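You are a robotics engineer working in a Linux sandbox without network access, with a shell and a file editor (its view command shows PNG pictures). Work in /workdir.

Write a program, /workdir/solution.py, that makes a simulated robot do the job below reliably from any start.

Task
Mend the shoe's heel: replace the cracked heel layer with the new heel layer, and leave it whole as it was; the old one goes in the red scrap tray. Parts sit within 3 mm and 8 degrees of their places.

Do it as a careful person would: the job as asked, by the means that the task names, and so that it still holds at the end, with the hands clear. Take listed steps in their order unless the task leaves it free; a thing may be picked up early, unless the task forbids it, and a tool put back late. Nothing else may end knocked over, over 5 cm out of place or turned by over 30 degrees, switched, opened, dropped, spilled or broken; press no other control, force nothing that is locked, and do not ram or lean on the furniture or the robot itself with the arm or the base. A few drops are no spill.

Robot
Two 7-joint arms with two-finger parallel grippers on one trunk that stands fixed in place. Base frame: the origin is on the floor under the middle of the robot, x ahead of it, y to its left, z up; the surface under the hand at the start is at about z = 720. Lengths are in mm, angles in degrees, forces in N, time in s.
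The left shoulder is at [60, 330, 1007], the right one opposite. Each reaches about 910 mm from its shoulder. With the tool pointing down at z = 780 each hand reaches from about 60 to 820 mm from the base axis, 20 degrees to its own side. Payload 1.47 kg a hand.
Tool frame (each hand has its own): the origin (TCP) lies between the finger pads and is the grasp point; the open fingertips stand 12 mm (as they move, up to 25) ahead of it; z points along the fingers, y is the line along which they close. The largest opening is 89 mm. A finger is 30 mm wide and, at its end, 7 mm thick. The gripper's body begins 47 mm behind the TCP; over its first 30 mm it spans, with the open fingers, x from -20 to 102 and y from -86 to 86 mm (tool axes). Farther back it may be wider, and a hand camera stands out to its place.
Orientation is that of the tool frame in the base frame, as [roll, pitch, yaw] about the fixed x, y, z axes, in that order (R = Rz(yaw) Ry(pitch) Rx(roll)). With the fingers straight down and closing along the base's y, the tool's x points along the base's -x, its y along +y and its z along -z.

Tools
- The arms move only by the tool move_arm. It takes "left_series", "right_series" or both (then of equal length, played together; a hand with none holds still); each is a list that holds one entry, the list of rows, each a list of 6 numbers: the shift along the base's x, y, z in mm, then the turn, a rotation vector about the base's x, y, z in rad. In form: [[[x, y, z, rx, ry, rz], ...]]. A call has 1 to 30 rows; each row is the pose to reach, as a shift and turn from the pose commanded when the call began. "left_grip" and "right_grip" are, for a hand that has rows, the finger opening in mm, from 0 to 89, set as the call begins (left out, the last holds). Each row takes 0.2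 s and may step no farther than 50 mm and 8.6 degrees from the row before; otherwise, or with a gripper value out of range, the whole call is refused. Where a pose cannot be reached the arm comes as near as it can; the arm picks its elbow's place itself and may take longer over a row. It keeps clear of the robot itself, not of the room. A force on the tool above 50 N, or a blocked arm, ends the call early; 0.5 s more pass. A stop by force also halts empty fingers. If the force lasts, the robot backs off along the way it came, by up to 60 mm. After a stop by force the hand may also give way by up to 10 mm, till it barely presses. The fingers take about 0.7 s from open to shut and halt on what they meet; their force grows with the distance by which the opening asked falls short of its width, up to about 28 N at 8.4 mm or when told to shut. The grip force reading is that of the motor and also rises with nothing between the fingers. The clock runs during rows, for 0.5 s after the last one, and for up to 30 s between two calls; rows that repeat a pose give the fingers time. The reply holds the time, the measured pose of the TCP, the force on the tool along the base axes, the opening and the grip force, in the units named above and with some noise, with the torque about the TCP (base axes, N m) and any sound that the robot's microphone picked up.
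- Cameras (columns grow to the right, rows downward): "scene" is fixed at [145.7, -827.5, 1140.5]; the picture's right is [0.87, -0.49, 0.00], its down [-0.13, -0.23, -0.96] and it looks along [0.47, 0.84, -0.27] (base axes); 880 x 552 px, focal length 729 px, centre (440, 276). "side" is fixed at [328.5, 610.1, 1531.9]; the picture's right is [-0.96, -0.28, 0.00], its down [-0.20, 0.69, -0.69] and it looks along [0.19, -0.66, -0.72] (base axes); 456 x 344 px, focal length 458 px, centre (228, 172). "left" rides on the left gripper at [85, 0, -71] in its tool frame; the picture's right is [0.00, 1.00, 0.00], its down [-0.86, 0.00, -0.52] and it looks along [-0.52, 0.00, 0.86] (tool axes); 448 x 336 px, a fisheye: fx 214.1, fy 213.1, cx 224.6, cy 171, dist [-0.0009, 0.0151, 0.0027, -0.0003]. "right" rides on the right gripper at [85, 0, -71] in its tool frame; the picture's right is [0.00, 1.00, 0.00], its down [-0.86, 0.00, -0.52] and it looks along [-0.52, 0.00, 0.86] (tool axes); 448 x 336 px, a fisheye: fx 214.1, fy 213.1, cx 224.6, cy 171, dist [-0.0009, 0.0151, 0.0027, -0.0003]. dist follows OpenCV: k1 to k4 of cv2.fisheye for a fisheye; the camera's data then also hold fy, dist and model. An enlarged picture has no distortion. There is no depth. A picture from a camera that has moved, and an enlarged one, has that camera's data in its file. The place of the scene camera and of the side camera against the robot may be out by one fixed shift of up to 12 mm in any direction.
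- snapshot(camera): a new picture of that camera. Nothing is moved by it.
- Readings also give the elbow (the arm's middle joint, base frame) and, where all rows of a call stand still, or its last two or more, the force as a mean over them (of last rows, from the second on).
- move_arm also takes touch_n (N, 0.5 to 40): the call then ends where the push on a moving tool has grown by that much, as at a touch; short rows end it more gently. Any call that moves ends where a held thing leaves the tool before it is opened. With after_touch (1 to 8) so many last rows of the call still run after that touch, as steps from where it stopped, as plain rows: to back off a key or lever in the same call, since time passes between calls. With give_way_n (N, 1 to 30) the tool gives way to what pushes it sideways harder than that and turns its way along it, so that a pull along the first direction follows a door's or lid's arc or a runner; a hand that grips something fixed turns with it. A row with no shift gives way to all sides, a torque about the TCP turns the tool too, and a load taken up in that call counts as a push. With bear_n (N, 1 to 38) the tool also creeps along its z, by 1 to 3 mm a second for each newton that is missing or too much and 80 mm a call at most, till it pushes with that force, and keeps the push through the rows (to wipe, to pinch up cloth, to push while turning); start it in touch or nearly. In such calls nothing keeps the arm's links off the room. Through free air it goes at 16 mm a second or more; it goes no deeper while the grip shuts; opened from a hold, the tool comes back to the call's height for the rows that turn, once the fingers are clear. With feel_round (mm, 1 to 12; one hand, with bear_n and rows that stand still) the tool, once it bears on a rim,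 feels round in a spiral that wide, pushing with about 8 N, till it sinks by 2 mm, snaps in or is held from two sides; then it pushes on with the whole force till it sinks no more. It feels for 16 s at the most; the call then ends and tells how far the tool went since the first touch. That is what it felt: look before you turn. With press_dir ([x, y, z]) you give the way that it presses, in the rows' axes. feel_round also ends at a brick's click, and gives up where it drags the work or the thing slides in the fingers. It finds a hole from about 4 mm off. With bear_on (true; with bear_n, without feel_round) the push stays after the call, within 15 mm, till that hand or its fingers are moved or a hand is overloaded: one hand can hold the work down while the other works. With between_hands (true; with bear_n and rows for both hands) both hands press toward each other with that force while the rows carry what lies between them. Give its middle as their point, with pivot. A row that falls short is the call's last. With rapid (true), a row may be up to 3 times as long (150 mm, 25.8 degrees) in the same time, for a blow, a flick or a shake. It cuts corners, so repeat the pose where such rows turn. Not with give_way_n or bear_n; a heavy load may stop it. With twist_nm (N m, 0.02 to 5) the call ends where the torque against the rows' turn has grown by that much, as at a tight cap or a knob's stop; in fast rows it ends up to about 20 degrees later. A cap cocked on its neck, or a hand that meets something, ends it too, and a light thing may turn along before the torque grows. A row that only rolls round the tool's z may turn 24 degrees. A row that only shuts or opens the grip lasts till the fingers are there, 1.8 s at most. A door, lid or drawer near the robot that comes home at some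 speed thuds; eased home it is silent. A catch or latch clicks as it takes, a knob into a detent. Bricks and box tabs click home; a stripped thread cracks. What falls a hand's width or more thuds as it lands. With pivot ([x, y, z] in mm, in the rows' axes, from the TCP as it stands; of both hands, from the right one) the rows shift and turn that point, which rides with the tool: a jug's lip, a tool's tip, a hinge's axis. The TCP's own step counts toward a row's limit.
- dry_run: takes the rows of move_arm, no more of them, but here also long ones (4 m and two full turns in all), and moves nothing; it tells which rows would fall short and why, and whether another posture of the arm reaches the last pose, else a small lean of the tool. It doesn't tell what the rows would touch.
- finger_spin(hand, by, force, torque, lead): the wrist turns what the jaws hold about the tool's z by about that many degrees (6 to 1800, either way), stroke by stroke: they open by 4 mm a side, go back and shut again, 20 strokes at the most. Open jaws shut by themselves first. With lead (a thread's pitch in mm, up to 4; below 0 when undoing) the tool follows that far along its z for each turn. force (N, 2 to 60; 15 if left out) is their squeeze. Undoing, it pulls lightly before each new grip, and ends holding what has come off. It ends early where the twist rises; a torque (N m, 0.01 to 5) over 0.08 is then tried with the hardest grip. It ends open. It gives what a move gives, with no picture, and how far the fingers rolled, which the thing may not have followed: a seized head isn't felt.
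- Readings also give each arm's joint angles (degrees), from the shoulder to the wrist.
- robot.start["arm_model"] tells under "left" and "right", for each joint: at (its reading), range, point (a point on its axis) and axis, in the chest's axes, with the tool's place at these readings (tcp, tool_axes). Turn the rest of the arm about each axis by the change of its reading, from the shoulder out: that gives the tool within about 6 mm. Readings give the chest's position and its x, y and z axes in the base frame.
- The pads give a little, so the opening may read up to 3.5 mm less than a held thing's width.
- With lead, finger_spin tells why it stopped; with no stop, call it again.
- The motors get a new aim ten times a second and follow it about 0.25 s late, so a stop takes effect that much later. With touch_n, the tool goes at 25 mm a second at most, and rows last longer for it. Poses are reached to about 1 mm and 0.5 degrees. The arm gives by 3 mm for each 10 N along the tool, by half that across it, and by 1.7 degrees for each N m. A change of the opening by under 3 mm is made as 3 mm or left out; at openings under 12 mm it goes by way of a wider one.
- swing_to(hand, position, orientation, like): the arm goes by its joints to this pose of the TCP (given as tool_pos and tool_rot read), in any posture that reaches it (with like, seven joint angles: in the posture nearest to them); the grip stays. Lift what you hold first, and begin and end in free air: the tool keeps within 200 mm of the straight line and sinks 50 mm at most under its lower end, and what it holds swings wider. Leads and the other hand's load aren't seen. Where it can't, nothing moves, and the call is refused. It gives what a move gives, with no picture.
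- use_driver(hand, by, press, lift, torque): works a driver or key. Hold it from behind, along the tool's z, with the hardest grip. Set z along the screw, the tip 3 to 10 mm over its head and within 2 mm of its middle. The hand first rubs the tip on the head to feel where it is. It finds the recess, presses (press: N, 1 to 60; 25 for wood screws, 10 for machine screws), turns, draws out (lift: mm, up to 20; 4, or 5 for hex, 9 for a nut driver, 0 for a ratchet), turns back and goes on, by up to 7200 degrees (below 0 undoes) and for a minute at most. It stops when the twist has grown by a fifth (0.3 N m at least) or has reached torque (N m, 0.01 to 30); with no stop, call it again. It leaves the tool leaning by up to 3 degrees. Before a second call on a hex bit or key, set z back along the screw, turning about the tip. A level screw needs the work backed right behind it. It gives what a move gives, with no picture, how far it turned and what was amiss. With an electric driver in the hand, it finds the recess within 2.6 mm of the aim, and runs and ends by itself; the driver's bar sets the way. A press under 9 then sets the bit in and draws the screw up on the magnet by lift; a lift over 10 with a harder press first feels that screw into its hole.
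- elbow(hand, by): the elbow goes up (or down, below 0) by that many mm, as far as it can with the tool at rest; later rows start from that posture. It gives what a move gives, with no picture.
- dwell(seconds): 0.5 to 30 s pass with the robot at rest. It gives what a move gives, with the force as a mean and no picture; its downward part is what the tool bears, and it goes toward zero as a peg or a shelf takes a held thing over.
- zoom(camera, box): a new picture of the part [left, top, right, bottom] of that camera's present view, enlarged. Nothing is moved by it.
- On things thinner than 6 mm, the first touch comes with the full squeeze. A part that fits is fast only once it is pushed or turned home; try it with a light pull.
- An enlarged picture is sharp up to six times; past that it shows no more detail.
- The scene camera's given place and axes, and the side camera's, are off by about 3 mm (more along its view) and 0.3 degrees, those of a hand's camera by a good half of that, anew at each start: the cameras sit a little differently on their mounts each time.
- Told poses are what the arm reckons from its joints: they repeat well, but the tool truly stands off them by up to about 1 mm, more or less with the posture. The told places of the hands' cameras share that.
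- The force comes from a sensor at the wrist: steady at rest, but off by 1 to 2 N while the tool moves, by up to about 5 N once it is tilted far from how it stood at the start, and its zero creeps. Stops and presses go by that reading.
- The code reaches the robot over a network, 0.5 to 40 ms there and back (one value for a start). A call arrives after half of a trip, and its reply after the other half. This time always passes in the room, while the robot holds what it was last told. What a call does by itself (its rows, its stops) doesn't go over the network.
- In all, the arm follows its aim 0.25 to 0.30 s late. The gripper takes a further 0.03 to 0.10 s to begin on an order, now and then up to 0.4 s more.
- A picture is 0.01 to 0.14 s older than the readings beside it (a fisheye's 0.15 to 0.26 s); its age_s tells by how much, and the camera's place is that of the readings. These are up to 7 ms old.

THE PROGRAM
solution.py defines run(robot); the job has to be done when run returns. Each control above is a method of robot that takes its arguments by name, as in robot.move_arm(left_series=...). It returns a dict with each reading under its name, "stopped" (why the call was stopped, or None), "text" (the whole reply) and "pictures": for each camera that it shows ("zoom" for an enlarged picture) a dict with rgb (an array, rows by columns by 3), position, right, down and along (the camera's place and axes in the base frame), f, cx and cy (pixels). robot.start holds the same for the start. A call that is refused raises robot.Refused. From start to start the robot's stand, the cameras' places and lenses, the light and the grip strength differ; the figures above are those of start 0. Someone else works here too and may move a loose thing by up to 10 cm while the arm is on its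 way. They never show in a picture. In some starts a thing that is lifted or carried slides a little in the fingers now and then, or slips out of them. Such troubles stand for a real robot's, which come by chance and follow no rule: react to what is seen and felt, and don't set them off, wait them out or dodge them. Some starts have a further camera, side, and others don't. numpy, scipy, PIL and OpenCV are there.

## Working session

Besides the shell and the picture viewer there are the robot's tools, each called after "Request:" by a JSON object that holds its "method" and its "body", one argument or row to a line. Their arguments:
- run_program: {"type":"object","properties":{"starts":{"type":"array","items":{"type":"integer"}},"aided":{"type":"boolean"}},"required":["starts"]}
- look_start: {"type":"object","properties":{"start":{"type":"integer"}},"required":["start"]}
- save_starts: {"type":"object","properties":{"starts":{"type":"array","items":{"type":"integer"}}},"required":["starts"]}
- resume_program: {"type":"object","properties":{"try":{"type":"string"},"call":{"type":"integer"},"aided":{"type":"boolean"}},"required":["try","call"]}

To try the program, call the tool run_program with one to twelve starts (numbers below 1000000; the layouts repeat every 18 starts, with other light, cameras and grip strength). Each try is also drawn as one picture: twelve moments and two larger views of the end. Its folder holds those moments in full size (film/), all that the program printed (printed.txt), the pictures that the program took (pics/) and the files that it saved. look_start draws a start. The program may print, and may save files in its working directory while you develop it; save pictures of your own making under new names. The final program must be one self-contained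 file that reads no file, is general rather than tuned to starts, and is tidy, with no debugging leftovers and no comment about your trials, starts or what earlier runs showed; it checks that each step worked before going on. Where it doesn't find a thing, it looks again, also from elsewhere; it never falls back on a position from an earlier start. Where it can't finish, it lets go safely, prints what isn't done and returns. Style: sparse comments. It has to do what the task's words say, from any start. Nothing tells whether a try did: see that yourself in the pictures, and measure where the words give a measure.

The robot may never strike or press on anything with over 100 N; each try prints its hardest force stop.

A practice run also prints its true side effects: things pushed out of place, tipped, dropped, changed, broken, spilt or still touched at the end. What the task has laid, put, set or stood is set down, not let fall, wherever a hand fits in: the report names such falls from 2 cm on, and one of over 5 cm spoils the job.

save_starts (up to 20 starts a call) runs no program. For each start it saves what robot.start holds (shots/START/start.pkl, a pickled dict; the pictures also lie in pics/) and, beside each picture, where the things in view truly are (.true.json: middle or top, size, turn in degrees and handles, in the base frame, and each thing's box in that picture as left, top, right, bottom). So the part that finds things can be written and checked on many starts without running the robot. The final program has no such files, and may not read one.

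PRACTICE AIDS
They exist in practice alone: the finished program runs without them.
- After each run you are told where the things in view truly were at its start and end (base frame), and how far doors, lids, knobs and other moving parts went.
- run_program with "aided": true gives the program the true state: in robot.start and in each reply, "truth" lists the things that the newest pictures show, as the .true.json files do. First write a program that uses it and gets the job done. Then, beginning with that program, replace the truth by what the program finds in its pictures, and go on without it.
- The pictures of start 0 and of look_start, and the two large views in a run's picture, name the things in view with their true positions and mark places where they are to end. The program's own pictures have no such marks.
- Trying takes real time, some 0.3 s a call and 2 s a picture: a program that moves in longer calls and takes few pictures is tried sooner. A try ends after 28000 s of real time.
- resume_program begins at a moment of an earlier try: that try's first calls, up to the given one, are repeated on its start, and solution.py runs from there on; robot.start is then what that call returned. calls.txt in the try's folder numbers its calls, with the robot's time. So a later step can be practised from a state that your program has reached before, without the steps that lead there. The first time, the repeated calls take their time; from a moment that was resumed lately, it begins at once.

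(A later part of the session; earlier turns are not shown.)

```bash
cd /workdir && ls && wc -l src/*.py && cat src/a_geometry.py src/b_vision.py
```

```text
aided1.py
bak
base.py
build.py
dev.py
dv.py
dv2.py
m.png
m0.png
m1.png
m2.png
mont.py
pics
runs
shots
solution.py
src
start0
summ.py
t1.py
t2.py
t3.py
t4.py
t5.py
t6.py
vt.py
  164 src/a_geometry.py
  224 src/b_vision.py
   88 src/c_search.py
  161 src/d_hand.py
  130 src/e_bench.py
  477 src/f_job.py
 1244 total
"""Mends the shoe's heel: cap off, cracked layer into the scrap tray, new layer on, cap pressed home."""
import cv2
import numpy as np
from scipy.spatial.transform import Rotation

UP = np.array([0.0, 0.0, 1.0])
TABLE_Z = 720.0
BOARD_THICKNESS, BOARD_RIM = 10.0, 9.0
HEEL_HEIGHT = 120.0
# The shoe on its stand, in the heel's frame: boxes, and upright ovals (x of the middle, half axes, z from and to).
SHOE_BOXES = (([0, -38, -92], [75, 38, -22]), ([75, -42, -72], [130, 42, -18]), ([-15, -3, 0], [17, 3, 5]))
SHOE_OVALS = ((0, 36, 38, -92, -22), (148, 76, 49, -55, -14), (46, 30, 20, -120, -90), (44, 88, 66, -120, -111))
TRAY_SIZE, TRAY_FLOOR = np.array([130.0, 110.0, 28.0]), 4.0
WORKSPACE = ((200, -520), (760, 520))
MAP_STEP = 2.0

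# A part's frame: origin in the middle of its upper face, x toward the straight edge, z out of that face.
WIDTH, LENGTH = 58.0, 56.0
THICKNESS = {"cap": 10.0, "old": 9.0, "new": 9.0, "heel": 9.0}
CHAMFER = {"cap": 1.0, "old": 0.6, "new": 0.6, "heel": 0.6}
PEG_LENGTH = 14.5
COLOURS = {"cap": (0.74, 0.48, 0.6), "old": (1.6, 1.0, 1.18), "new": (2.8, 1.47, 1.23), "heel": (2.0, 0.91, 0.75)}
NAMES = {"cap": "heel cap", "old": "cracked layer", "new": "new layer", "heel": "heel"}

OPEN, GRIP = 68.0, 45.0
HOVER = 60.0
SIDE_GIVE = 0.15  # mm that the arm gives to each N across the tool
GOOD_FIT = 0.66
TRIES = 8
SEAT_TRIES = ((0, 0), (1.3, 0), (-1.3, 0), (0, 1.3), (0, -1.3), (2.4, 0), (-2.4, 0), (1.4, 1.4), (-1.4, -1.4),
              (1.4, -1.4), (-1.4, 1.4))


class Trouble(Exception):
    """A step cannot be finished."""


class Setback(Exception):
    """A step went wrong and may be tried again."""


class Pose:
    def __init__(self, p, R=None):
        self.p = np.array(p, float)
        self.R = np.eye(3) if R is None else np.array(R, float)

    def __mul__(self, other):
        return Pose(self.p + self.R @ other.p, self.R @ other.R)

    def inv(self):
        return Pose(-self.R.T @ self.p, self.R.T)

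    def apply(self, points):
        return np.asarray(points, float) @ self.R.T + self.p

    def local(self, points):
        return (np.asarray(points, float) - self.p) @ self.R

    def shifted(self, by):
        return Pose(self.p + by, self.R)

    def raised(self, by):
        return Pose(self.p + by * UP, self.R)

    def backed(self, by):
        return Pose(self.p - by * self.R[:, 2], self.R)

    def at_height(self, z):
        return Pose([self.p[0], self.p[1], z], self.R)

    def levelled(self):
        return Pose(self.p, turn("z", self.yaw))

    @property
    def yaw(self):
        return np.degrees(np.arctan2(self.R[1, 0] - self.R[0, 1], self.R[0, 0] + self.R[1, 1]))

    @property
    def tilt(self):
        return np.degrees(np.arccos(np.clip(self.R[2, 2], -1, 1)))


def turn(axis, degrees):
    return Rotation.from_euler(axis, degrees, degrees=True).as_matrix()


def pointing_down(p, yaw, lean=0.0):
    return Pose(p, turn("z", yaw) @ turn("y", 180 + lean))


def angle_between(a, b):
    return np.degrees(Rotation.from_matrix(a.R.T @ b.R).magnitude())


def distance(a, b):
    return np.linalg.norm(a.p - b.p)


def unit(v):
    return v / (np.linalg.norm(v, axis=-1, keepdims=True) + 1e-12)


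def grid(*axes):
    return np.stack(np.meshgrid(*axes, indexing="ij"), -1).reshape(-1, len(axes))


def box_gap(points, low, high):
    return np.maximum(np.subtract(low, points), np.subtract(points, high)).max(-1)


def tip_reach(opening):
    """How far the fingertips stand ahead of the TCP."""
    return float(np.interp(opening, [0, 30, 50, 58, 64, 70, 80, 89], [25, 25, 23.5, 22.4, 21.1, 19.6, 16.4, 12]))


def outline(step):
    """Points round a part and their outward normals."""
    r = WIDTH / 2
    centre = r - LENGTH / 2
    a = np.radians(np.linspace(90, 270, int(np.pi * r / step)))
    normals = [np.c_[np.cos(a), np.sin(a)]]
    points = [normals[0] * r + [centre, 0]]
    along = np.arange(centre + step, LENGTH / 2 - 1.5, step)
    for side in (-1, 1):
        points.append(np.c_[along, np.full(len(along), side * r)])
        normals.append(np.tile([0.0, side], (len(along), 1)))
    across = np.linspace(2 - r, r - 2, int(WIDTH / step))
    points.append(np.c_[np.full(len(across), LENGTH / 2), across])
    normals.append(np.tile([1.0, 0.0], (len(across), 1)))
    return [np.c_[np.vstack(v), np.zeros(sum(map(len, v)))] for v in (points, normals)]


def turned_over(kind):
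    return Pose(-THICKNESS[kind] * UP, turn("x", 180))


def facing(kind, part, eye):
    """A part's frame laid in whichever of its two faces is turned to an eye."""
    return part if part.local(eye)[2] > -THICKNESS[kind] / 2 else part * turned_over(kind)


def middle(kind, part):
    return part.apply(-THICKNESS[kind] / 2 * UP)


def rim_points(kind):
    rim = outline(6.0)[0]
    return np.vstack([rim, rim - THICKNESS[kind] * UP])


def outline_gap(points):
    """How far points (in a part's frame) lie outside its outline."""
    x, y = points[..., 0], points[..., 1]
    return np.maximum(x - LENGTH / 2, np.hypot(np.minimum(x - (WIDTH - LENGTH) / 2, 0), y) - WIDTH / 2)


def face_points(step, margin):
    points = grid(np.arange(-28, 29, step), np.arange(-28, 29, step), [0.0])
    return points[outline_gap(points) < -margin]


def surroundings(part, margin):
    reach = WIDTH / 2 + margin + 8
    return part.apply(grid([-reach, 0, reach], [-reach, 0, reach], [-10, 0]))


class View:
    """A picture of a hand's camera, with what the hand itself hides in it."""

    def __init__(self, picture, tool, opening, offset, load=None):
        self.picture, self.tool, self.opening, self.load = picture, tool, opening, load
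        self.position = np.array(picture["position"], float) + tool.R @ offset
        self.axes = np.array([picture[k] for k in ("right", "down", "along")], float)
        self.rgb = picture["rgb"].astype(np.float32)
        self.smooth = cv2.GaussianBlur(self.rgb, (0, 0), 0.9)
        self._tensor = None

    def project(self, points):
        return project(self.picture, (np.asarray(points, float) - self.position) @ self.axes.T)

    def scale(self, point):
        """Pixels per millimetre at a point."""
        return self.picture["f"] / np.linalg.norm(point - self.position)

    def shows(self, points):
        q = self.project(points)
        rows, cols = self.rgb.shape[:2]
        seen = (q > 3).all(-1) & (q < [cols - 4, rows - 4]).all(-1)
        seen &= unit(points - self.position) @ self.axes[2] > 0.45
        tip, half = tip_reach(self.opening), self.opening / 2
        boxes = [([-45, -100, -140], [38, 100, -43])]
        for low, high in (([-16.5, half - 1, tip - 46], [16.5, half + 9, tip + 1.5]),
                          ([-17, half, tip - 50], [17, half + 16, tip - 12]),
                          ([-19, half + 1, -60], [19, half + 24, tip - 30]),
                          ([-19, half + 1, -80], [19, 90, tip - 48])):
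            boxes += [(low, high), ([low[0], -high[1], low[2]], [high[0], -low[1], high[2]])]
        eye = self.tool.local(self.position)
        ray = self.tool.local(points) - eye + 1e-9
        if self.load is not None:
            corners = self.load.apply(grid([-31, 31], [-32, 32], [-12, 2]))
            boxes.append((corners.min(0), corners.max(0)))
        for low, high in boxes:
            a, b = (np.array(low) - eye) / ray, (np.array(high) - eye) / ray
            enter, leave = np.minimum(a, b).max(-1), np.maximum(a, b).min(-1)
            seen &= ~((enter < leave) & (enter < 1) & (leave > 0))
        return seen

    def colours(self, points):
        return sample(self.smooth, self.project(points))

    def edge_strength(self, q, normal):
        """From 0 to 1: how clearly an edge with this normal passes each pixel."""
        if self._tensor is None:
            image = np.log(cv2.GaussianBlur(self.rgb, (0, 0), 1.8) + 25)
            gx, gy = np.gradient(image, axis=1), np.gradient(image, axis=0)
            self._tensor = np.dstack([(gx * gx).sum(2), (gx * gy).sum(2), (gy * gy).sum(2)])
        j = sample(self._tensor, q)
        nx, ny = normal[..., 0], normal[..., 1]
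        across = np.maximum(j[..., 0] * nx * nx + 2 * j[..., 1] * nx * ny + j[..., 2] * ny * ny, 0)
        s = np.maximum(np.sqrt(across) - 1.5 * np.sqrt(np.maximum(j[..., 0] + j[..., 2] - across, 0)), 0)
        return s / (s + 0.04)


def project(camera, local):
    x, y, z = local[..., 0], local[..., 1], local[..., 2]
    if camera.get("model") == "fisheye":
        r = np.hypot(x, y) + 1e-9
        t = np.arctan2(r, z)
        k = t * (1 + sum(c * t ** (2 * i + 2) for i, c in enumerate(camera["dist"]))) / r
    else:
        k = 1 / np.maximum(z, 1e-3)
    return np.stack([camera["cx"] + camera["f"] * k * x, camera["cy"] + camera.get("fy", camera["f"]) * k * y], -1)


def sample(image, q):
    flat = np.asarray(q, np.float32).reshape(-1, 2)
    rows = -(-len(flat) // 512)
    padded = np.zeros((max(rows, 1) * 512, 2), np.float32)
    padded[:len(flat)] = np.clip(flat, -10, 5000) - 0.5
    out = cv2.remap(image, padded.reshape(-1, 512, 2), None, cv2.INTER_LINEAR, borderMode=cv2.BORDER_REPLICATE)
    return out.reshape(len(padded), -1)[:len(flat)].reshape(*np.shape(q)[:-1], -1)


def image_normals(view, points, tangents):
    q = view.project(points)
    t = unit(view.project(points + 0.2 * tangents) - q)
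    return q, np.stack([t[..., 1], -t[..., 0]], -1)


def part_edges(kind, eye, step):
    """The edges of a part that an eye (in the part's frame) sees: points, tangents and weights."""
    c, depth = CHAMFER[kind], THICKNESS[kind]
    if eye[2] < -depth / 2:
        over = turned_over(kind)
        points, tangents, weights = part_edges(kind, over.local(eye), step)
        return over.apply(points), tangents @ over.R.T, weights
    rim, normal = outline(step)
    tangent = np.cross(UP, normal)
    facing = ((eye - rim) * normal).sum(1) / max(eye[2], 1.0)
    wall = facing > 0
    upper = np.where((facing < -1)[:, None], rim - c * normal, rim - c * UP)
    lower = np.where((facing > 1)[:, None], rim - c * normal - depth * UP, rim - (depth - c) * UP)
    crease = facing > 0.2
    points = [upper[~wall], lower[wall], (rim - c * UP)[crease]]
    tangents = [tangent[~wall], tangent[wall], tangent[crease]]
    weights = [np.full(len(p), w) for p, w in zip(points, (1.0, 1.0 if kind != "heel" else 0.3, 0.4))]
    return np.vstack(points), np.vstack(tangents), np.concatenate(weights)


def nearest_edges(view, q, normal, reach):
    """Along each normal, the offset in pixels to the most likely edge, and its clearness."""
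    s = np.arange(-np.ceil(reach) - 2, np.ceil(reach) + 2.1, 0.5)
    along = np.stack([-normal[:, 1], normal[:, 0]], -1)
    line = q[:, None] + s[None, :, None] * normal[:, None]
    profile = sum(sample(view.smooth, line + d * along[:, None]) for d in (-2, 0, 2)) / 3
    slope = np.linalg.norm(profile[:, 3:] - profile[:, :-3], axis=2) / 1.5
    s = (s[3:] + s[:-3]) / 2
    contrast = slope / (profile[:, 2:-1].mean(2) + 25)
    clear = (contrast ** 2 / (contrast ** 2 + 0.035 ** 2))[:, 1:-1]
    peak = (slope[:, 1:-1] >= slope[:, :-2]) & (slope[:, 1:-1] > slope[:, 2:])
    merit = peak * clear * contrast[:, 1:-1] ** 0.3 * np.exp(-0.5 * (s[1:-1] / (0.7 * reach)) ** 2)
    i, row = merit.argmax(1) + 1, np.arange(len(q))
    a, b, c = slope[row, i - 1], slope[row, i], slope[row, i + 1]
    fine = np.clip(0.25 * (a - c) / np.minimum(a - 2 * b + c, -1e-6), -0.25, 0.25)
    return s[i] + fine, clear[row, i - 1] * peak[row, i - 1]


def fit_edges(view, edges, start, sigma, reaches, masked=True):
    """Moves a pose till the model's edges lie on those in the picture; returns it and the share that agrees.

    sigma: how far each of the shifts (mm) and turns (degrees) in the model's axes may be expected to go."""
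    pose, agreement = start, 0.0
    prior = 1 / np.asarray(sigma, float) ** 2
    for reach in reaches:
        local, tangent, weight = edges(pose.local(view.position))
        seen = view.shows(pose.apply(local)) if masked else np.ones(len(local), bool)
        if seen.mean() < 0.4:
            return pose, 0.0
        local, tangent, weight = local[seen], tangent[seen], weight[seen]
        points, px = pose.apply(local), view.scale(pose.p)
        q, normal = image_normals(view, points, tangent @ pose.R.T)
        offset, clear = nearest_edges(view, q, normal, max(reach * px, 1.5))
        slope = np.stack([((view.project(points + 0.1 * e) - q) * normal).sum(1) for e in pose.R.T], 1) * 10 / px
        rows, errors = np.c_[slope, np.radians(np.cross(local, slope))], offset / px
        gone = np.r_[pose.R.T @ (pose.p - start.p), Rotation.from_matrix(start.R.T @ pose.R).as_rotvec(degrees=True)]
        change = np.zeros(6)
        for _ in range(5):
            w = 4 * weight * clear / (1 + ((errors - rows @ change) / (0.3 * reach)) ** 2) ** 1.5
            change = np.linalg.solve(rows.T * w @ rows + np.diag(prior), rows.T * w @ errors - prior * gone)
        pose = pose * Pose(change[:3], Rotation.from_rotvec(change[3:], degrees=True).as_matrix())
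        agreement = (weight * clear * np.exp(-0.5 * ((errors - rows @ change) / 0.3) ** 2)).sum() / weight.sum()
    return pose, agreement


def finger_edges(opening):
    """The fingers' outlines in the tool frame."""
    tip, half = tip_reach(opening) - 1.7, opening / 2
    points, tangents = [], []
    for a, b, n in (((-11, half, tip - 0.5), (11, half, tip - 0.5), 16),
                    ((-14.35, half, tip - 36), (-14.35, half, tip - 4), 20),
                    ((14.15, half + 2.8, tip), (14.15, half + 5.5, tip), 6)):
        for side in (-1, 1):
            line = np.linspace(a, b, n) * [1, side, 1]
            points.append(line)
            tangents.append(np.tile(unit(line[-1] - line[0]), (n, 1)))
    return np.vstack(points), np.vstack(tangents), np.ones(sum(map(len, points)))


def steps(extent, step):
    n = int(np.ceil(extent / step))
    return np.linspace(-extent, extent, 2 * n + 1) if n else np.zeros(1)


def likely_poses(view, edges, start, shifts, turns, count, masked=True):
    """The best few of a grid of poses, by how well their edges are seen."""
    found = []
    for rotation in turns:
        pose = Pose(start.p, start.R @ rotation)
        local, tangent, weight = edges(pose.local(view.position))
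        points = pose.apply(local)
        weight = weight * (view.shows(points) if masked else 1)
        _, normal = image_normals(view, points, tangent @ pose.R.T)
        score = view.edge_strength(view.project(points + shifts[:, None]), normal) @ weight / (weight.sum() + 1e-9)
        found += [(score[i], pose.shifted(shifts[i])) for i in np.argsort(-score)[:12]]
    best = []
    for _, pose in sorted(found, key=lambda f: -f[0]):
        if all(distance(pose, b) > 2.5 or angle_between(pose, b) > 6 for b in best):
            best.append(pose)
            if len(best) == count:
                break
    return best


def search_shifts(view, point, aside, deep, coarse):
    """Shifts across the line of sight and along it."""
    ray = unit(point - view.position)
    right = unit(np.cross(view.axes[1], ray))
    across = steps(aside, 1.2 * coarse)
    along = steps(deep, coarse * np.linalg.norm(point - view.position) / 35)
    return grid(across, across, along) @ np.array([right, np.cross(ray, right), ray])


def camera_offset(view):
    """How far the camera truly sits from its told place, from where it sees the pads; None if they are unclear."""
    def edges(_):
        return finger_edges(view.opening)

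    shifts = grid(*[steps(6, 1.0)] * 3) @ view.tool.R.T
    fits = [fit_edges(view, edges, pose, [5, 5, 5, 0.01, 0.01, 0.01], (1.5, 1, 0.7, 0.7), masked=False)
            for pose in likely_poses(view, edges, view.tool, shifts, [np.eye(3)], 5, masked=False)]
    pose, agreement = max(fits, key=lambda f: f[1])
    return -view.tool.local(pose.p) if agreement > 0.7 else None


def fit_part(view, kind, guess, aside=6.0, deep=4.0, yaw=5.0, pitch=0.0, roll=0.0, squeeze=1.0):
    """Looks for a part within these bounds (mm, degrees) of a guess; returns its pose and how well that agrees."""
    def edges(step):
        def seen_from(eye):
            points, tangents, weights = part_edges(kind, eye, step)
            return points * squeeze, tangents, weights
        return seen_from

    coarse = 2.0 if max(pitch, roll) > 20 else 1.0
    turns = [turn("zyx", a) for a in grid(steps(yaw, 4 * coarse), steps(pitch, 5 * coarse), steps(roll, 5 * coarse))]
    seeds = likely_poses(view, edges(3.0), guess, search_shifts(view, guess.p, aside, deep, coarse), turns, 10)
    sigma = [6, 6, 6, max(roll, 0.05), max(pitch, 0.05), 6]
    return max((fit_edges(view, edges(1.5), seed, sigma, (2 * coarse, 2, 1.5, 1, 0.7, 0.7)) for seed in seeds),
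               key=lambda f: f[1])
```

```bash
cd /workdir && cat src/c_search.py src/d_hand.py src/e_bench.py
```

```text
def is_green(rgb):
    r, g, b = np.moveaxis(rgb, -1, 0)
    return (g > 1.2 * r + 4) & (g > 1.03 * b) & (g > 25)


def is_red(rgb):
    r, g, b = np.moveaxis(rgb, -1, 0)
    return (r > 2.1 * g + 10) & (r > 1.8 * b) & (b > 0.6 * g)


def colour_gap(rgb, green, kind):
    """How unlike a colour is to a part's, both taken against the board's green; shade counts less than hue."""
    d = np.log((rgb + 2) / (green + 2) / COLOURS[kind])
    shade = d.mean(-1, keepdims=True)
    return np.hypot(shade[..., 0] / 0.35, np.linalg.norm(d - shade, axis=-1) / 0.09)


def face_colour(view, pose):
    points = pose.apply(face_points(4, 4))
    seen = view.shows(points)
    return np.median(view.colours(points[seen] if seen.sum() > 10 else points), 0)


def top_view(view, area, z):
    """The picture as seen from straight above at one height: places, colours and what is in sight."""
    xs, ys = (np.arange(low, high, MAP_STEP) for low, high in zip(*area))
    points = grid(xs, ys, [z]).reshape(len(xs), len(ys), 3)
    return points, view.colours(points), view.shows(points)


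def rectangles(points, mask, seen):
    """The mask's patches, largest first: pose (x along the long side), size and whether it is wholly in sight."""
    mask = cv2.morphologyEx((mask & seen).astype(np.uint8), cv2.MORPH_OPEN, np.ones((3, 3), np.uint8))
    count, labels, stats, _ = cv2.connectedComponentsWithStats(mask)
    by_hidden = cv2.dilate((~seen).astype(np.uint8), np.ones((5, 5), np.uint8)) > 0
    for i in sorted(range(1, count), key=lambda i: -stats[i, cv2.CC_STAT_AREA])[:3]:
        patch = labels == i
        centre, size, angle = cv2.minAreaRect(points[patch][:, :2].astype(np.float32))
        pose = Pose([*centre, points[0, 0, 2]], turn("z", angle if size[0] > size[1] else angle + 90))
        yield pose, np.sort(size)[::-1], (patch & by_hidden).sum() < 20


def find_board(view):
    """The board's pose, size and colour, or None."""
    points, rgb, seen = top_view(view, WORKSPACE, TABLE_Z + BOARD_THICKNESS)
    green = is_green(rgb) & seen
    for pose, size, _ in rectangles(points, green, seen):
        if size[0] > 300 and size[1] > 150:
            return pose, size, np.median(rgb[green], 0)
    return None


def find_tray(view, area, z):
    points, rgb, seen = top_view(view, area, z + TRAY_SIZE[2] / 2)
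    for pose, size, whole in rectangles(points, is_red(rgb), seen):
        if whole and (abs(size - TRAY_SIZE[:2] - 8) < 22).all():
            return pose.at_height(z)
    return None


def part_candidates(view, kind, green, area, z, count=3):
    """Where something of a part's outline and colour may lie at this height: (score, pose), best first."""
    points, rgb, seen = top_view(view, area, z)
    image = np.log(cv2.GaussianBlur(rgb, (0, 0), 0.8) + 25)
    gx, gy = np.gradient(image, axis=0), np.gradient(image, axis=1)
    pad = int(45 / MAP_STEP)
    edges = []
    for a in np.radians(np.arange(0, 180, 15)):
        across = np.linalg.norm(gx * np.cos(a) + gy * np.sin(a), axis=2)
        along = np.linalg.norm(gy * np.cos(a) - gx * np.sin(a), axis=2)
        s = np.maximum(across - 1.5 * along, 0).astype(np.float32)
        edges.append(np.pad(np.where(seen, s / (s + 0.05), np.float32(0.2)), pad))
    rim, normal = outline(3.0)
    yaws, scores = np.arange(0, 360, 8), []
    for yaw in yaws:
        cells = np.round((rim @ turn("z", yaw).T)[:, :2] / MAP_STEP).astype(int) + pad
        ways = np.round((np.degrees(np.arctan2(normal[:, 1], normal[:, 0])) + yaw) / 15).astype(int) % 12
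        scores.append(sum(edges[w][i:i + seen.shape[0], j:j + seen.shape[1]] for (i, j), w in zip(cells, ways)))
    likeness = np.exp(-0.5 * (colour_gap(rgb, green, kind) / 3) ** 2) * seen
    score = np.max(scores, 0) / len(rim) * cv2.blur(likeness, (int(40 / MAP_STEP) | 1,) * 2)
    found = []
    for _ in range(count):
        cell = np.unravel_index(score.argmax(), score.shape)
        found.append((score[cell], Pose(points[cell], turn("z", yaws[np.argmax([s[cell] for s in scores])]))))
        score[np.linalg.norm(points - points[cell], axis=2) < 15] = 0
    return found


class Hand:
    """One arm with its gripper and camera."""

    def __init__(self, robot, side):
        self.robot, self.side, self.reply = robot, side, robot.start
        self.sign = 1 if side == "left" else -1
        self.wrist_middle = 155.0 if side == "left" else -145.0
        self.lens = robot.start["pictures"][side]
        axes = np.array([self.lens[k] for k in ("right", "down", "along")], float)
        self.mount = self.pose.inv() * Pose(self.lens["position"], axes.T)
        self.offset = np.zeros(3)
        self.calibrated = False
        self.held = self.load = None
        self.sounds = []

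    def read(self, name):
        return np.array(self.reply[f"{self.side}_{name}"], float)

    @property
    def pose(self):
        return Pose(self.read("tool_pos"), turn("xyz", self.read("tool_rot")))

    @property
    def opening(self):
        return float(self.read("grip_width"))

    @property
    def force(self):
        return self.read("ft_force")

    def heard(self, sound):
        return any(sound in line for line in self.sounds)

    def grips(self):
        return WIDTH - 7 < self.opening < WIDTH + 3 and self.read("grip_force") > 8

    def heading(self, pose):
        """The tool's turn about the vertical, counted the way that the wrist can wind."""
        yaw = (pose * pointing_down(np.zeros(3), 0)).yaw
        return self.wrist_middle + (yaw - self.wrist_middle + 180) % 360 - 180

    def path(self, goals, pace, turn_pace=8.0):
        poses = [self.pose]
        for goal in goals:
            ends = []
            for pose in (poses[-1], goal):
                heading = self.heading(pose)
                lean = Rotation.from_matrix(turn("z", -heading) @ pose.R @ turn("y", 180)).as_rotvec(degrees=True)
                ends.append(np.r_[pose.p, heading, lean])
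            way = ends[1] - ends[0]
            count = max(np.linalg.norm(way[:3]) / pace, (abs(way[3]) + np.linalg.norm(way[4:])) / turn_pace, 1)
            for v in np.linspace(*ends, int(np.ceil(count)) + 1)[1:]:
                lean = Rotation.from_rotvec(v[4:], degrees=True).as_matrix()
                poses.append(Pose(v[:3], turn("z", v[3]) @ lean @ turn("y", 180)))
        return poses

    def series(self, rows):
        return {f"{self.side}_series": [[[float(v) for v in row] for row in rows]]}

    def play(self, rows, grip=None, touch=None):
        """Returns whether the rows ended at a touch."""
        options = {} if touch is None else {"touch_n": touch}
        if grip is not None:
            options[f"{self.side}_grip"] = float(grip)
        self.reply = self.robot.move_arm(**self.series(rows), **options)
        self.sounds += [line for line in self.reply["text"].splitlines() if line.startswith("heard")]
        stopped = self.reply["stopped"] or ""
        if self.held and ("left the tool" in stopped or not self.grips()):
            self.held = self.load = None
            raise Setback("it slipped out of the fingers")
        if stopped and touch is None:
            raise Setback("the arm was stopped")
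        return bool(stopped)

    def move(self, *goals, pace=35.0, grip=None, touch=None):
        """Returns whether it ended at a touch."""
        poses = self.path(goals, pace)
        for first in range(0, len(poses) - 1, 20):
            rows = [row_between(poses[first], pose) for pose in poses[first + 1:first + 21]]
            if first + 21 >= len(poses):
                rows += rows[-1:] * 2
            if self.play(rows, grip, touch):
                return True
        if distance(self.pose, goals[-1]) > 8 or angle_between(self.pose, goals[-1]) > 4:
            raise Setback("the arm fell short")
        return False

    def nudge(self, shift=(0, 0, 0), grip=None):
        """A step from the pose last commanded, for use in contact."""
        self.play([[*shift, 0, 0, 0]] * 3, grip)

    def bear(self, at_rest, step, done):
        """Pushes (step below 0) or pulls along the vertical till done(force, height gained), giving way sideways.

        It ends with the load taken off; returns whether it was done before the arm's limit."""
        start, sent = self.pose.p, np.zeros(3)
        for count in range(40):
            force = self.force - at_rest
            finished = done(force[2], self.pose.p[2] - start[2])
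            if finished or abs(force[2]) > 42:
                break
            shift = np.r_[SIDE_GIVE * force[:2], step if count else 0.0]
            self.nudge(shift)
            sent += shift
        if abs(force[2]) > 3:
            self.nudge(self.pose.p - start - sent)
        return finished

    def reaches(self, *goals):
        if any(abs(self.heading(goal) - self.wrist_middle) > 160 for goal in goals):
            return False
        poses = next(p for p in (self.path(goals, 35 * k, 8 * k) for k in range(1, 20)) if len(p) <= 31)
        rows = [row_between(poses[0], pose) for pose in poses[1:]]
        return "fall short" not in self.robot.dry_run(**self.series(rows))["text"]

    def look(self, points=None):
        """The whole picture, or an enlarged one of these points; None if they are out of sight."""
        if points is None:
            picture = self.robot.snapshot(camera=self.side)["pictures"][self.side]
        else:
            q = project(self.lens, (self.pose * self.mount).local(points))
            low, high = (np.clip(v, 0, self.lens["rgb"].shape[1::-1]) for v in (q.min(0), q.max(0)))
            if (high - low < 16).any():
                return None
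            picture = self.robot.zoom(camera=self.side, box=[int(v) for v in (*low, *high)])["pictures"]["zoom"]
        return View(picture, self.pose, self.opening, self.offset, self.load)


def row_between(start, end):
    return [*(end.p - start.p), *Rotation.from_matrix(end.R @ start.R.T).as_rotvec()]


def gripper_points():
    """Points of the open gripper (tool frame), and the room that each needs."""
    tip, half = tip_reach(WIDTH), OPEN / 2
    boxes = (([-15, half, tip - 20], [15, half + 8, tip]),
             ([-15, half, tip - 46], [15, half + 15, tip - 20]),
             ([-12, half, -45], [12, half + 32, tip - 46]),
             ([-12, 30, -85], [12, 86, -45]),
             ([-30, 0, -160], [30, 56, -47]),
             ([-58, 0, -130], [-30, 20, -90]),
             ([30, 0, -115], [102, 14, -58]),
             ([-40, 0, -250], [40, 40, -160]))
    points = np.vstack([grid(*[np.linspace(a, b, int((b - a) / 12) + 2) for a, b in zip(*box)]) for box in boxes])
    points = np.vstack([points, points * [1, -1, 1]])
    return points, np.clip((tip - points[:, 2]) / 4, 0.5, 6)


def grip_options(kind):
    """Tool poses in a part's frame, the plainest first. The fingers never reach past its far face."""
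    options = []
    for lean in (0, 18, -18, 32, -32, 46, 56):
        for spin, cost in ((0, 0), (180, 1.5), (90, 2), (270, 2)):
            for x in (4, 14, 23) if spin in (0, 180) else (0,):
                corner = Pose([-15 * np.sign(lean), 0, tip_reach(WIDTH)])
                grip = pointing_down([x, 0, 2.2 - THICKNESS[kind]], spin, lean) * corner.inv()
                options.append((cost + abs(lean) / 6 + x / 15, grip))
    grips = [grip for _, grip in sorted(options, key=lambda o: o[0])]
    return grips + [turned_over(kind) * grip for grip in grips]


class Bench:
    """What is known of the things on the table. The heel's frame lies in its bare top, x toward the toe."""

    def __init__(self):
        self.board = self.board_size = self.green = self.heel = self.tray = None
        self.floor = TABLE_Z + BOARD_THICKNESS
        self.stack = ["old", "cap"]
        self.loose = {}
        self.gripper, self.room = gripper_points()

    @property
    def stack_height(self):
        return sum(THICKNESS[kind] for kind in self.stack)

    @property
    def top_kind(self):
        return self.stack[-1] if self.stack else "heel"

    @property
    def top(self):
        return self.heel.raised(self.stack_height)

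    @property
    def safe_z(self):
        return self.floor + HEEL_HEIGHT + 36

    def area(self, margin):
        corners = self.board.apply(grid([-0.5, 0.5], [-0.5, 0.5], [0]) * [*self.board_size, 0])[:, :2]
        return corners.min(0) - margin, corners.max(0) + margin

    def over_heel(self, part):
        x, y, z = self.heel.local(part.p)
        return np.hypot(x, y) < 30 and z > -5

    def off_board(self, points):
        return (abs(self.board.local(points)[:, :2]) - self.board_size / 2 - BOARD_RIM).max(1)

    def off_tray(self, points):
        return (abs(self.tray.local(points)[:, :2]) - TRAY_SIZE[:2] / 2).max(1)

    def in_tray(self, kind, part):
        points = part.apply(rim_points(kind))
        return self.off_tray(points).max() < 3 and middle(kind, part)[2] < self.floor + TRAY_SIZE[2] - 6

    def ground(self, points):
        z = np.where(self.off_board(points) < 0, self.floor, self.floor - BOARD_THICKNESS)
        return z if self.tray is None else z + TRAY_FLOOR * (self.off_tray(points) < 0)

    def settled(self, kind, part):
        """A measured pose, made level and set right on the ground where it is nearly so."""
        for face in (Pose(np.zeros(3)), turned_over(kind)):
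            if (part * face).tilt < 3:
                part = (part * face).levelled() * face
        points = part.apply(rim_points(kind) * [0.8, 0.8, 1])
        gap = (points[:, 2] - self.ground(points)).min()
        return part.raised(-gap) if -5 < gap < 2.5 else part

    def gaps(self, points, without):
        """How far points are from everything but one part."""
        z = points[:, 2] - self.floor
        behind_board = np.maximum(self.area(80)[1][0] - points[:, 0], z - 120)
        gaps = [z + BOARD_THICKNESS, np.maximum(self.off_board(points), z), behind_board]
        if self.tray is not None:
            off = self.off_tray(points)
            gaps += [np.maximum(abs(off + 2) - 2, z - TRAY_SIZE[2]), np.maximum(off, z - TRAY_FLOOR)]
        p = self.heel.local(points)
        z = p[:, 2]
        gaps += [box_gap(p, *box) for box in SHOE_BOXES]
        for x, a, b, low, high in SHOE_OVALS:
            gaps.append(np.max([(np.hypot((p[:, 0] - x) / a, p[:, 1] / b) - 1) * min(a, b), low - z, z - high], 0))
        height = sum(THICKNESS[kind] for kind in self.stack if kind != without)
        gaps.append(np.max([outline_gap(p), z - height, -30 - z], 0))
        for kind, part in self.loose.items():
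            if kind != without:
                p = part.local(points)
                gaps.append(np.max([outline_gap(p), p[:, 2], -THICKNESS[kind] - p[:, 2]], 0))
        return np.min(gaps, 0)

    def fits(self, tool, kind, spare=0.0):
        """Whether the gripper has room at a pose and on its way there."""
        above = tool.backed(HOVER)
        poses = [tool, tool.backed(HOVER / 3), tool.backed(HOVER * 2 / 3), above, above.raised(40), above.raised(80)]
        room = self.room + spare * (self.room > 3)
        return tool.R[2, 2] < -0.3 and all((self.gaps(pose.apply(self.gripper), kind) > room).all() for pose in poses)

    def clear_height(self, tool):
        """The TCP's height at which a tool so turned passes over everything."""
        return tool.p[2] + self.safe_z - tool.apply(self.gripper)[:, 2].min()

    def detour(self, start, goal):
        """Points that lead a load past the shoe rather than over it."""
        a, b = self.heel.local(start.p), self.heel.local(goal.p)
        if max(a[0], b[0]) < 45 or np.hypot(*(a - b)[:2]) < 80:
            return []
        side = 100 * np.sign(self.heel.local(np.zeros(3))[1])
        return [self.heel.apply([min(end[0], 230), side, 0]) for end in (a, b) if end[1] / side < 0.9]

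    def free_spots(self, kind, near):
        """A few places on the board with room round a part: near a point, and well away from the table's edge."""
        low, high = self.area(-45)
        spots = grid(*[np.arange(a, b, 8.0) for a, b in zip(low, high)], [self.floor])
        cost = np.linalg.norm(spots[:, :2] - near[:2], axis=1) + 2 * np.maximum(low[0] + 60 - spots[:, 0], 0)
        ring = outline(12.0)[0] * 1.75 + 5 * UP
        found = []
        for spot in spots[np.argsort(cost)]:
            if all(np.linalg.norm(spot - other) > 45 for other in found) and self.gaps(spot + ring, kind).min() > 0:
                plain = Pose(spot + THICKNESS[kind] * UP, self.heel.R) * grip_options(kind)[0]
                if self.fits(plain, kind, spare=8):
                    found.append(spot)
            if len(found) == 5:
                break
        return found

    def resting_poses(self, kind, spots, posture):
        """Poses of a part at these spots: "flat", "on edge" (the straight one) or "upside down"."""
        lying = {"flat": Pose(THICKNESS[kind] * UP),
                 "on edge": Pose([THICKNESS[kind] / 2, 0, LENGTH / 2], turn("y", 90)),
                 "upside down": Pose(np.zeros(3), turn("x", 180))}[posture]
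        spins = (0, 180, 90, 270) + ((45, 135, 225, 315) if posture == "on edge" else ())
        return [Pose(spot, turn("z", self.heel.yaw + spin)) * lying for spot in spots for spin in spins]

    def tray_poses(self, kind):
        place = self.tray.p + (TRAY_FLOOR + THICKNESS[kind]) * UP
        spins = sorted(range(-180, 180, 15), key=lambda spin: abs(spin - 1))
        return [Pose(place, turn("z", self.heel.yaw + spin)) for spin in spins]

    def seat_poses(self, kind):
        return [self.top.raised(THICKNESS[kind])]
```

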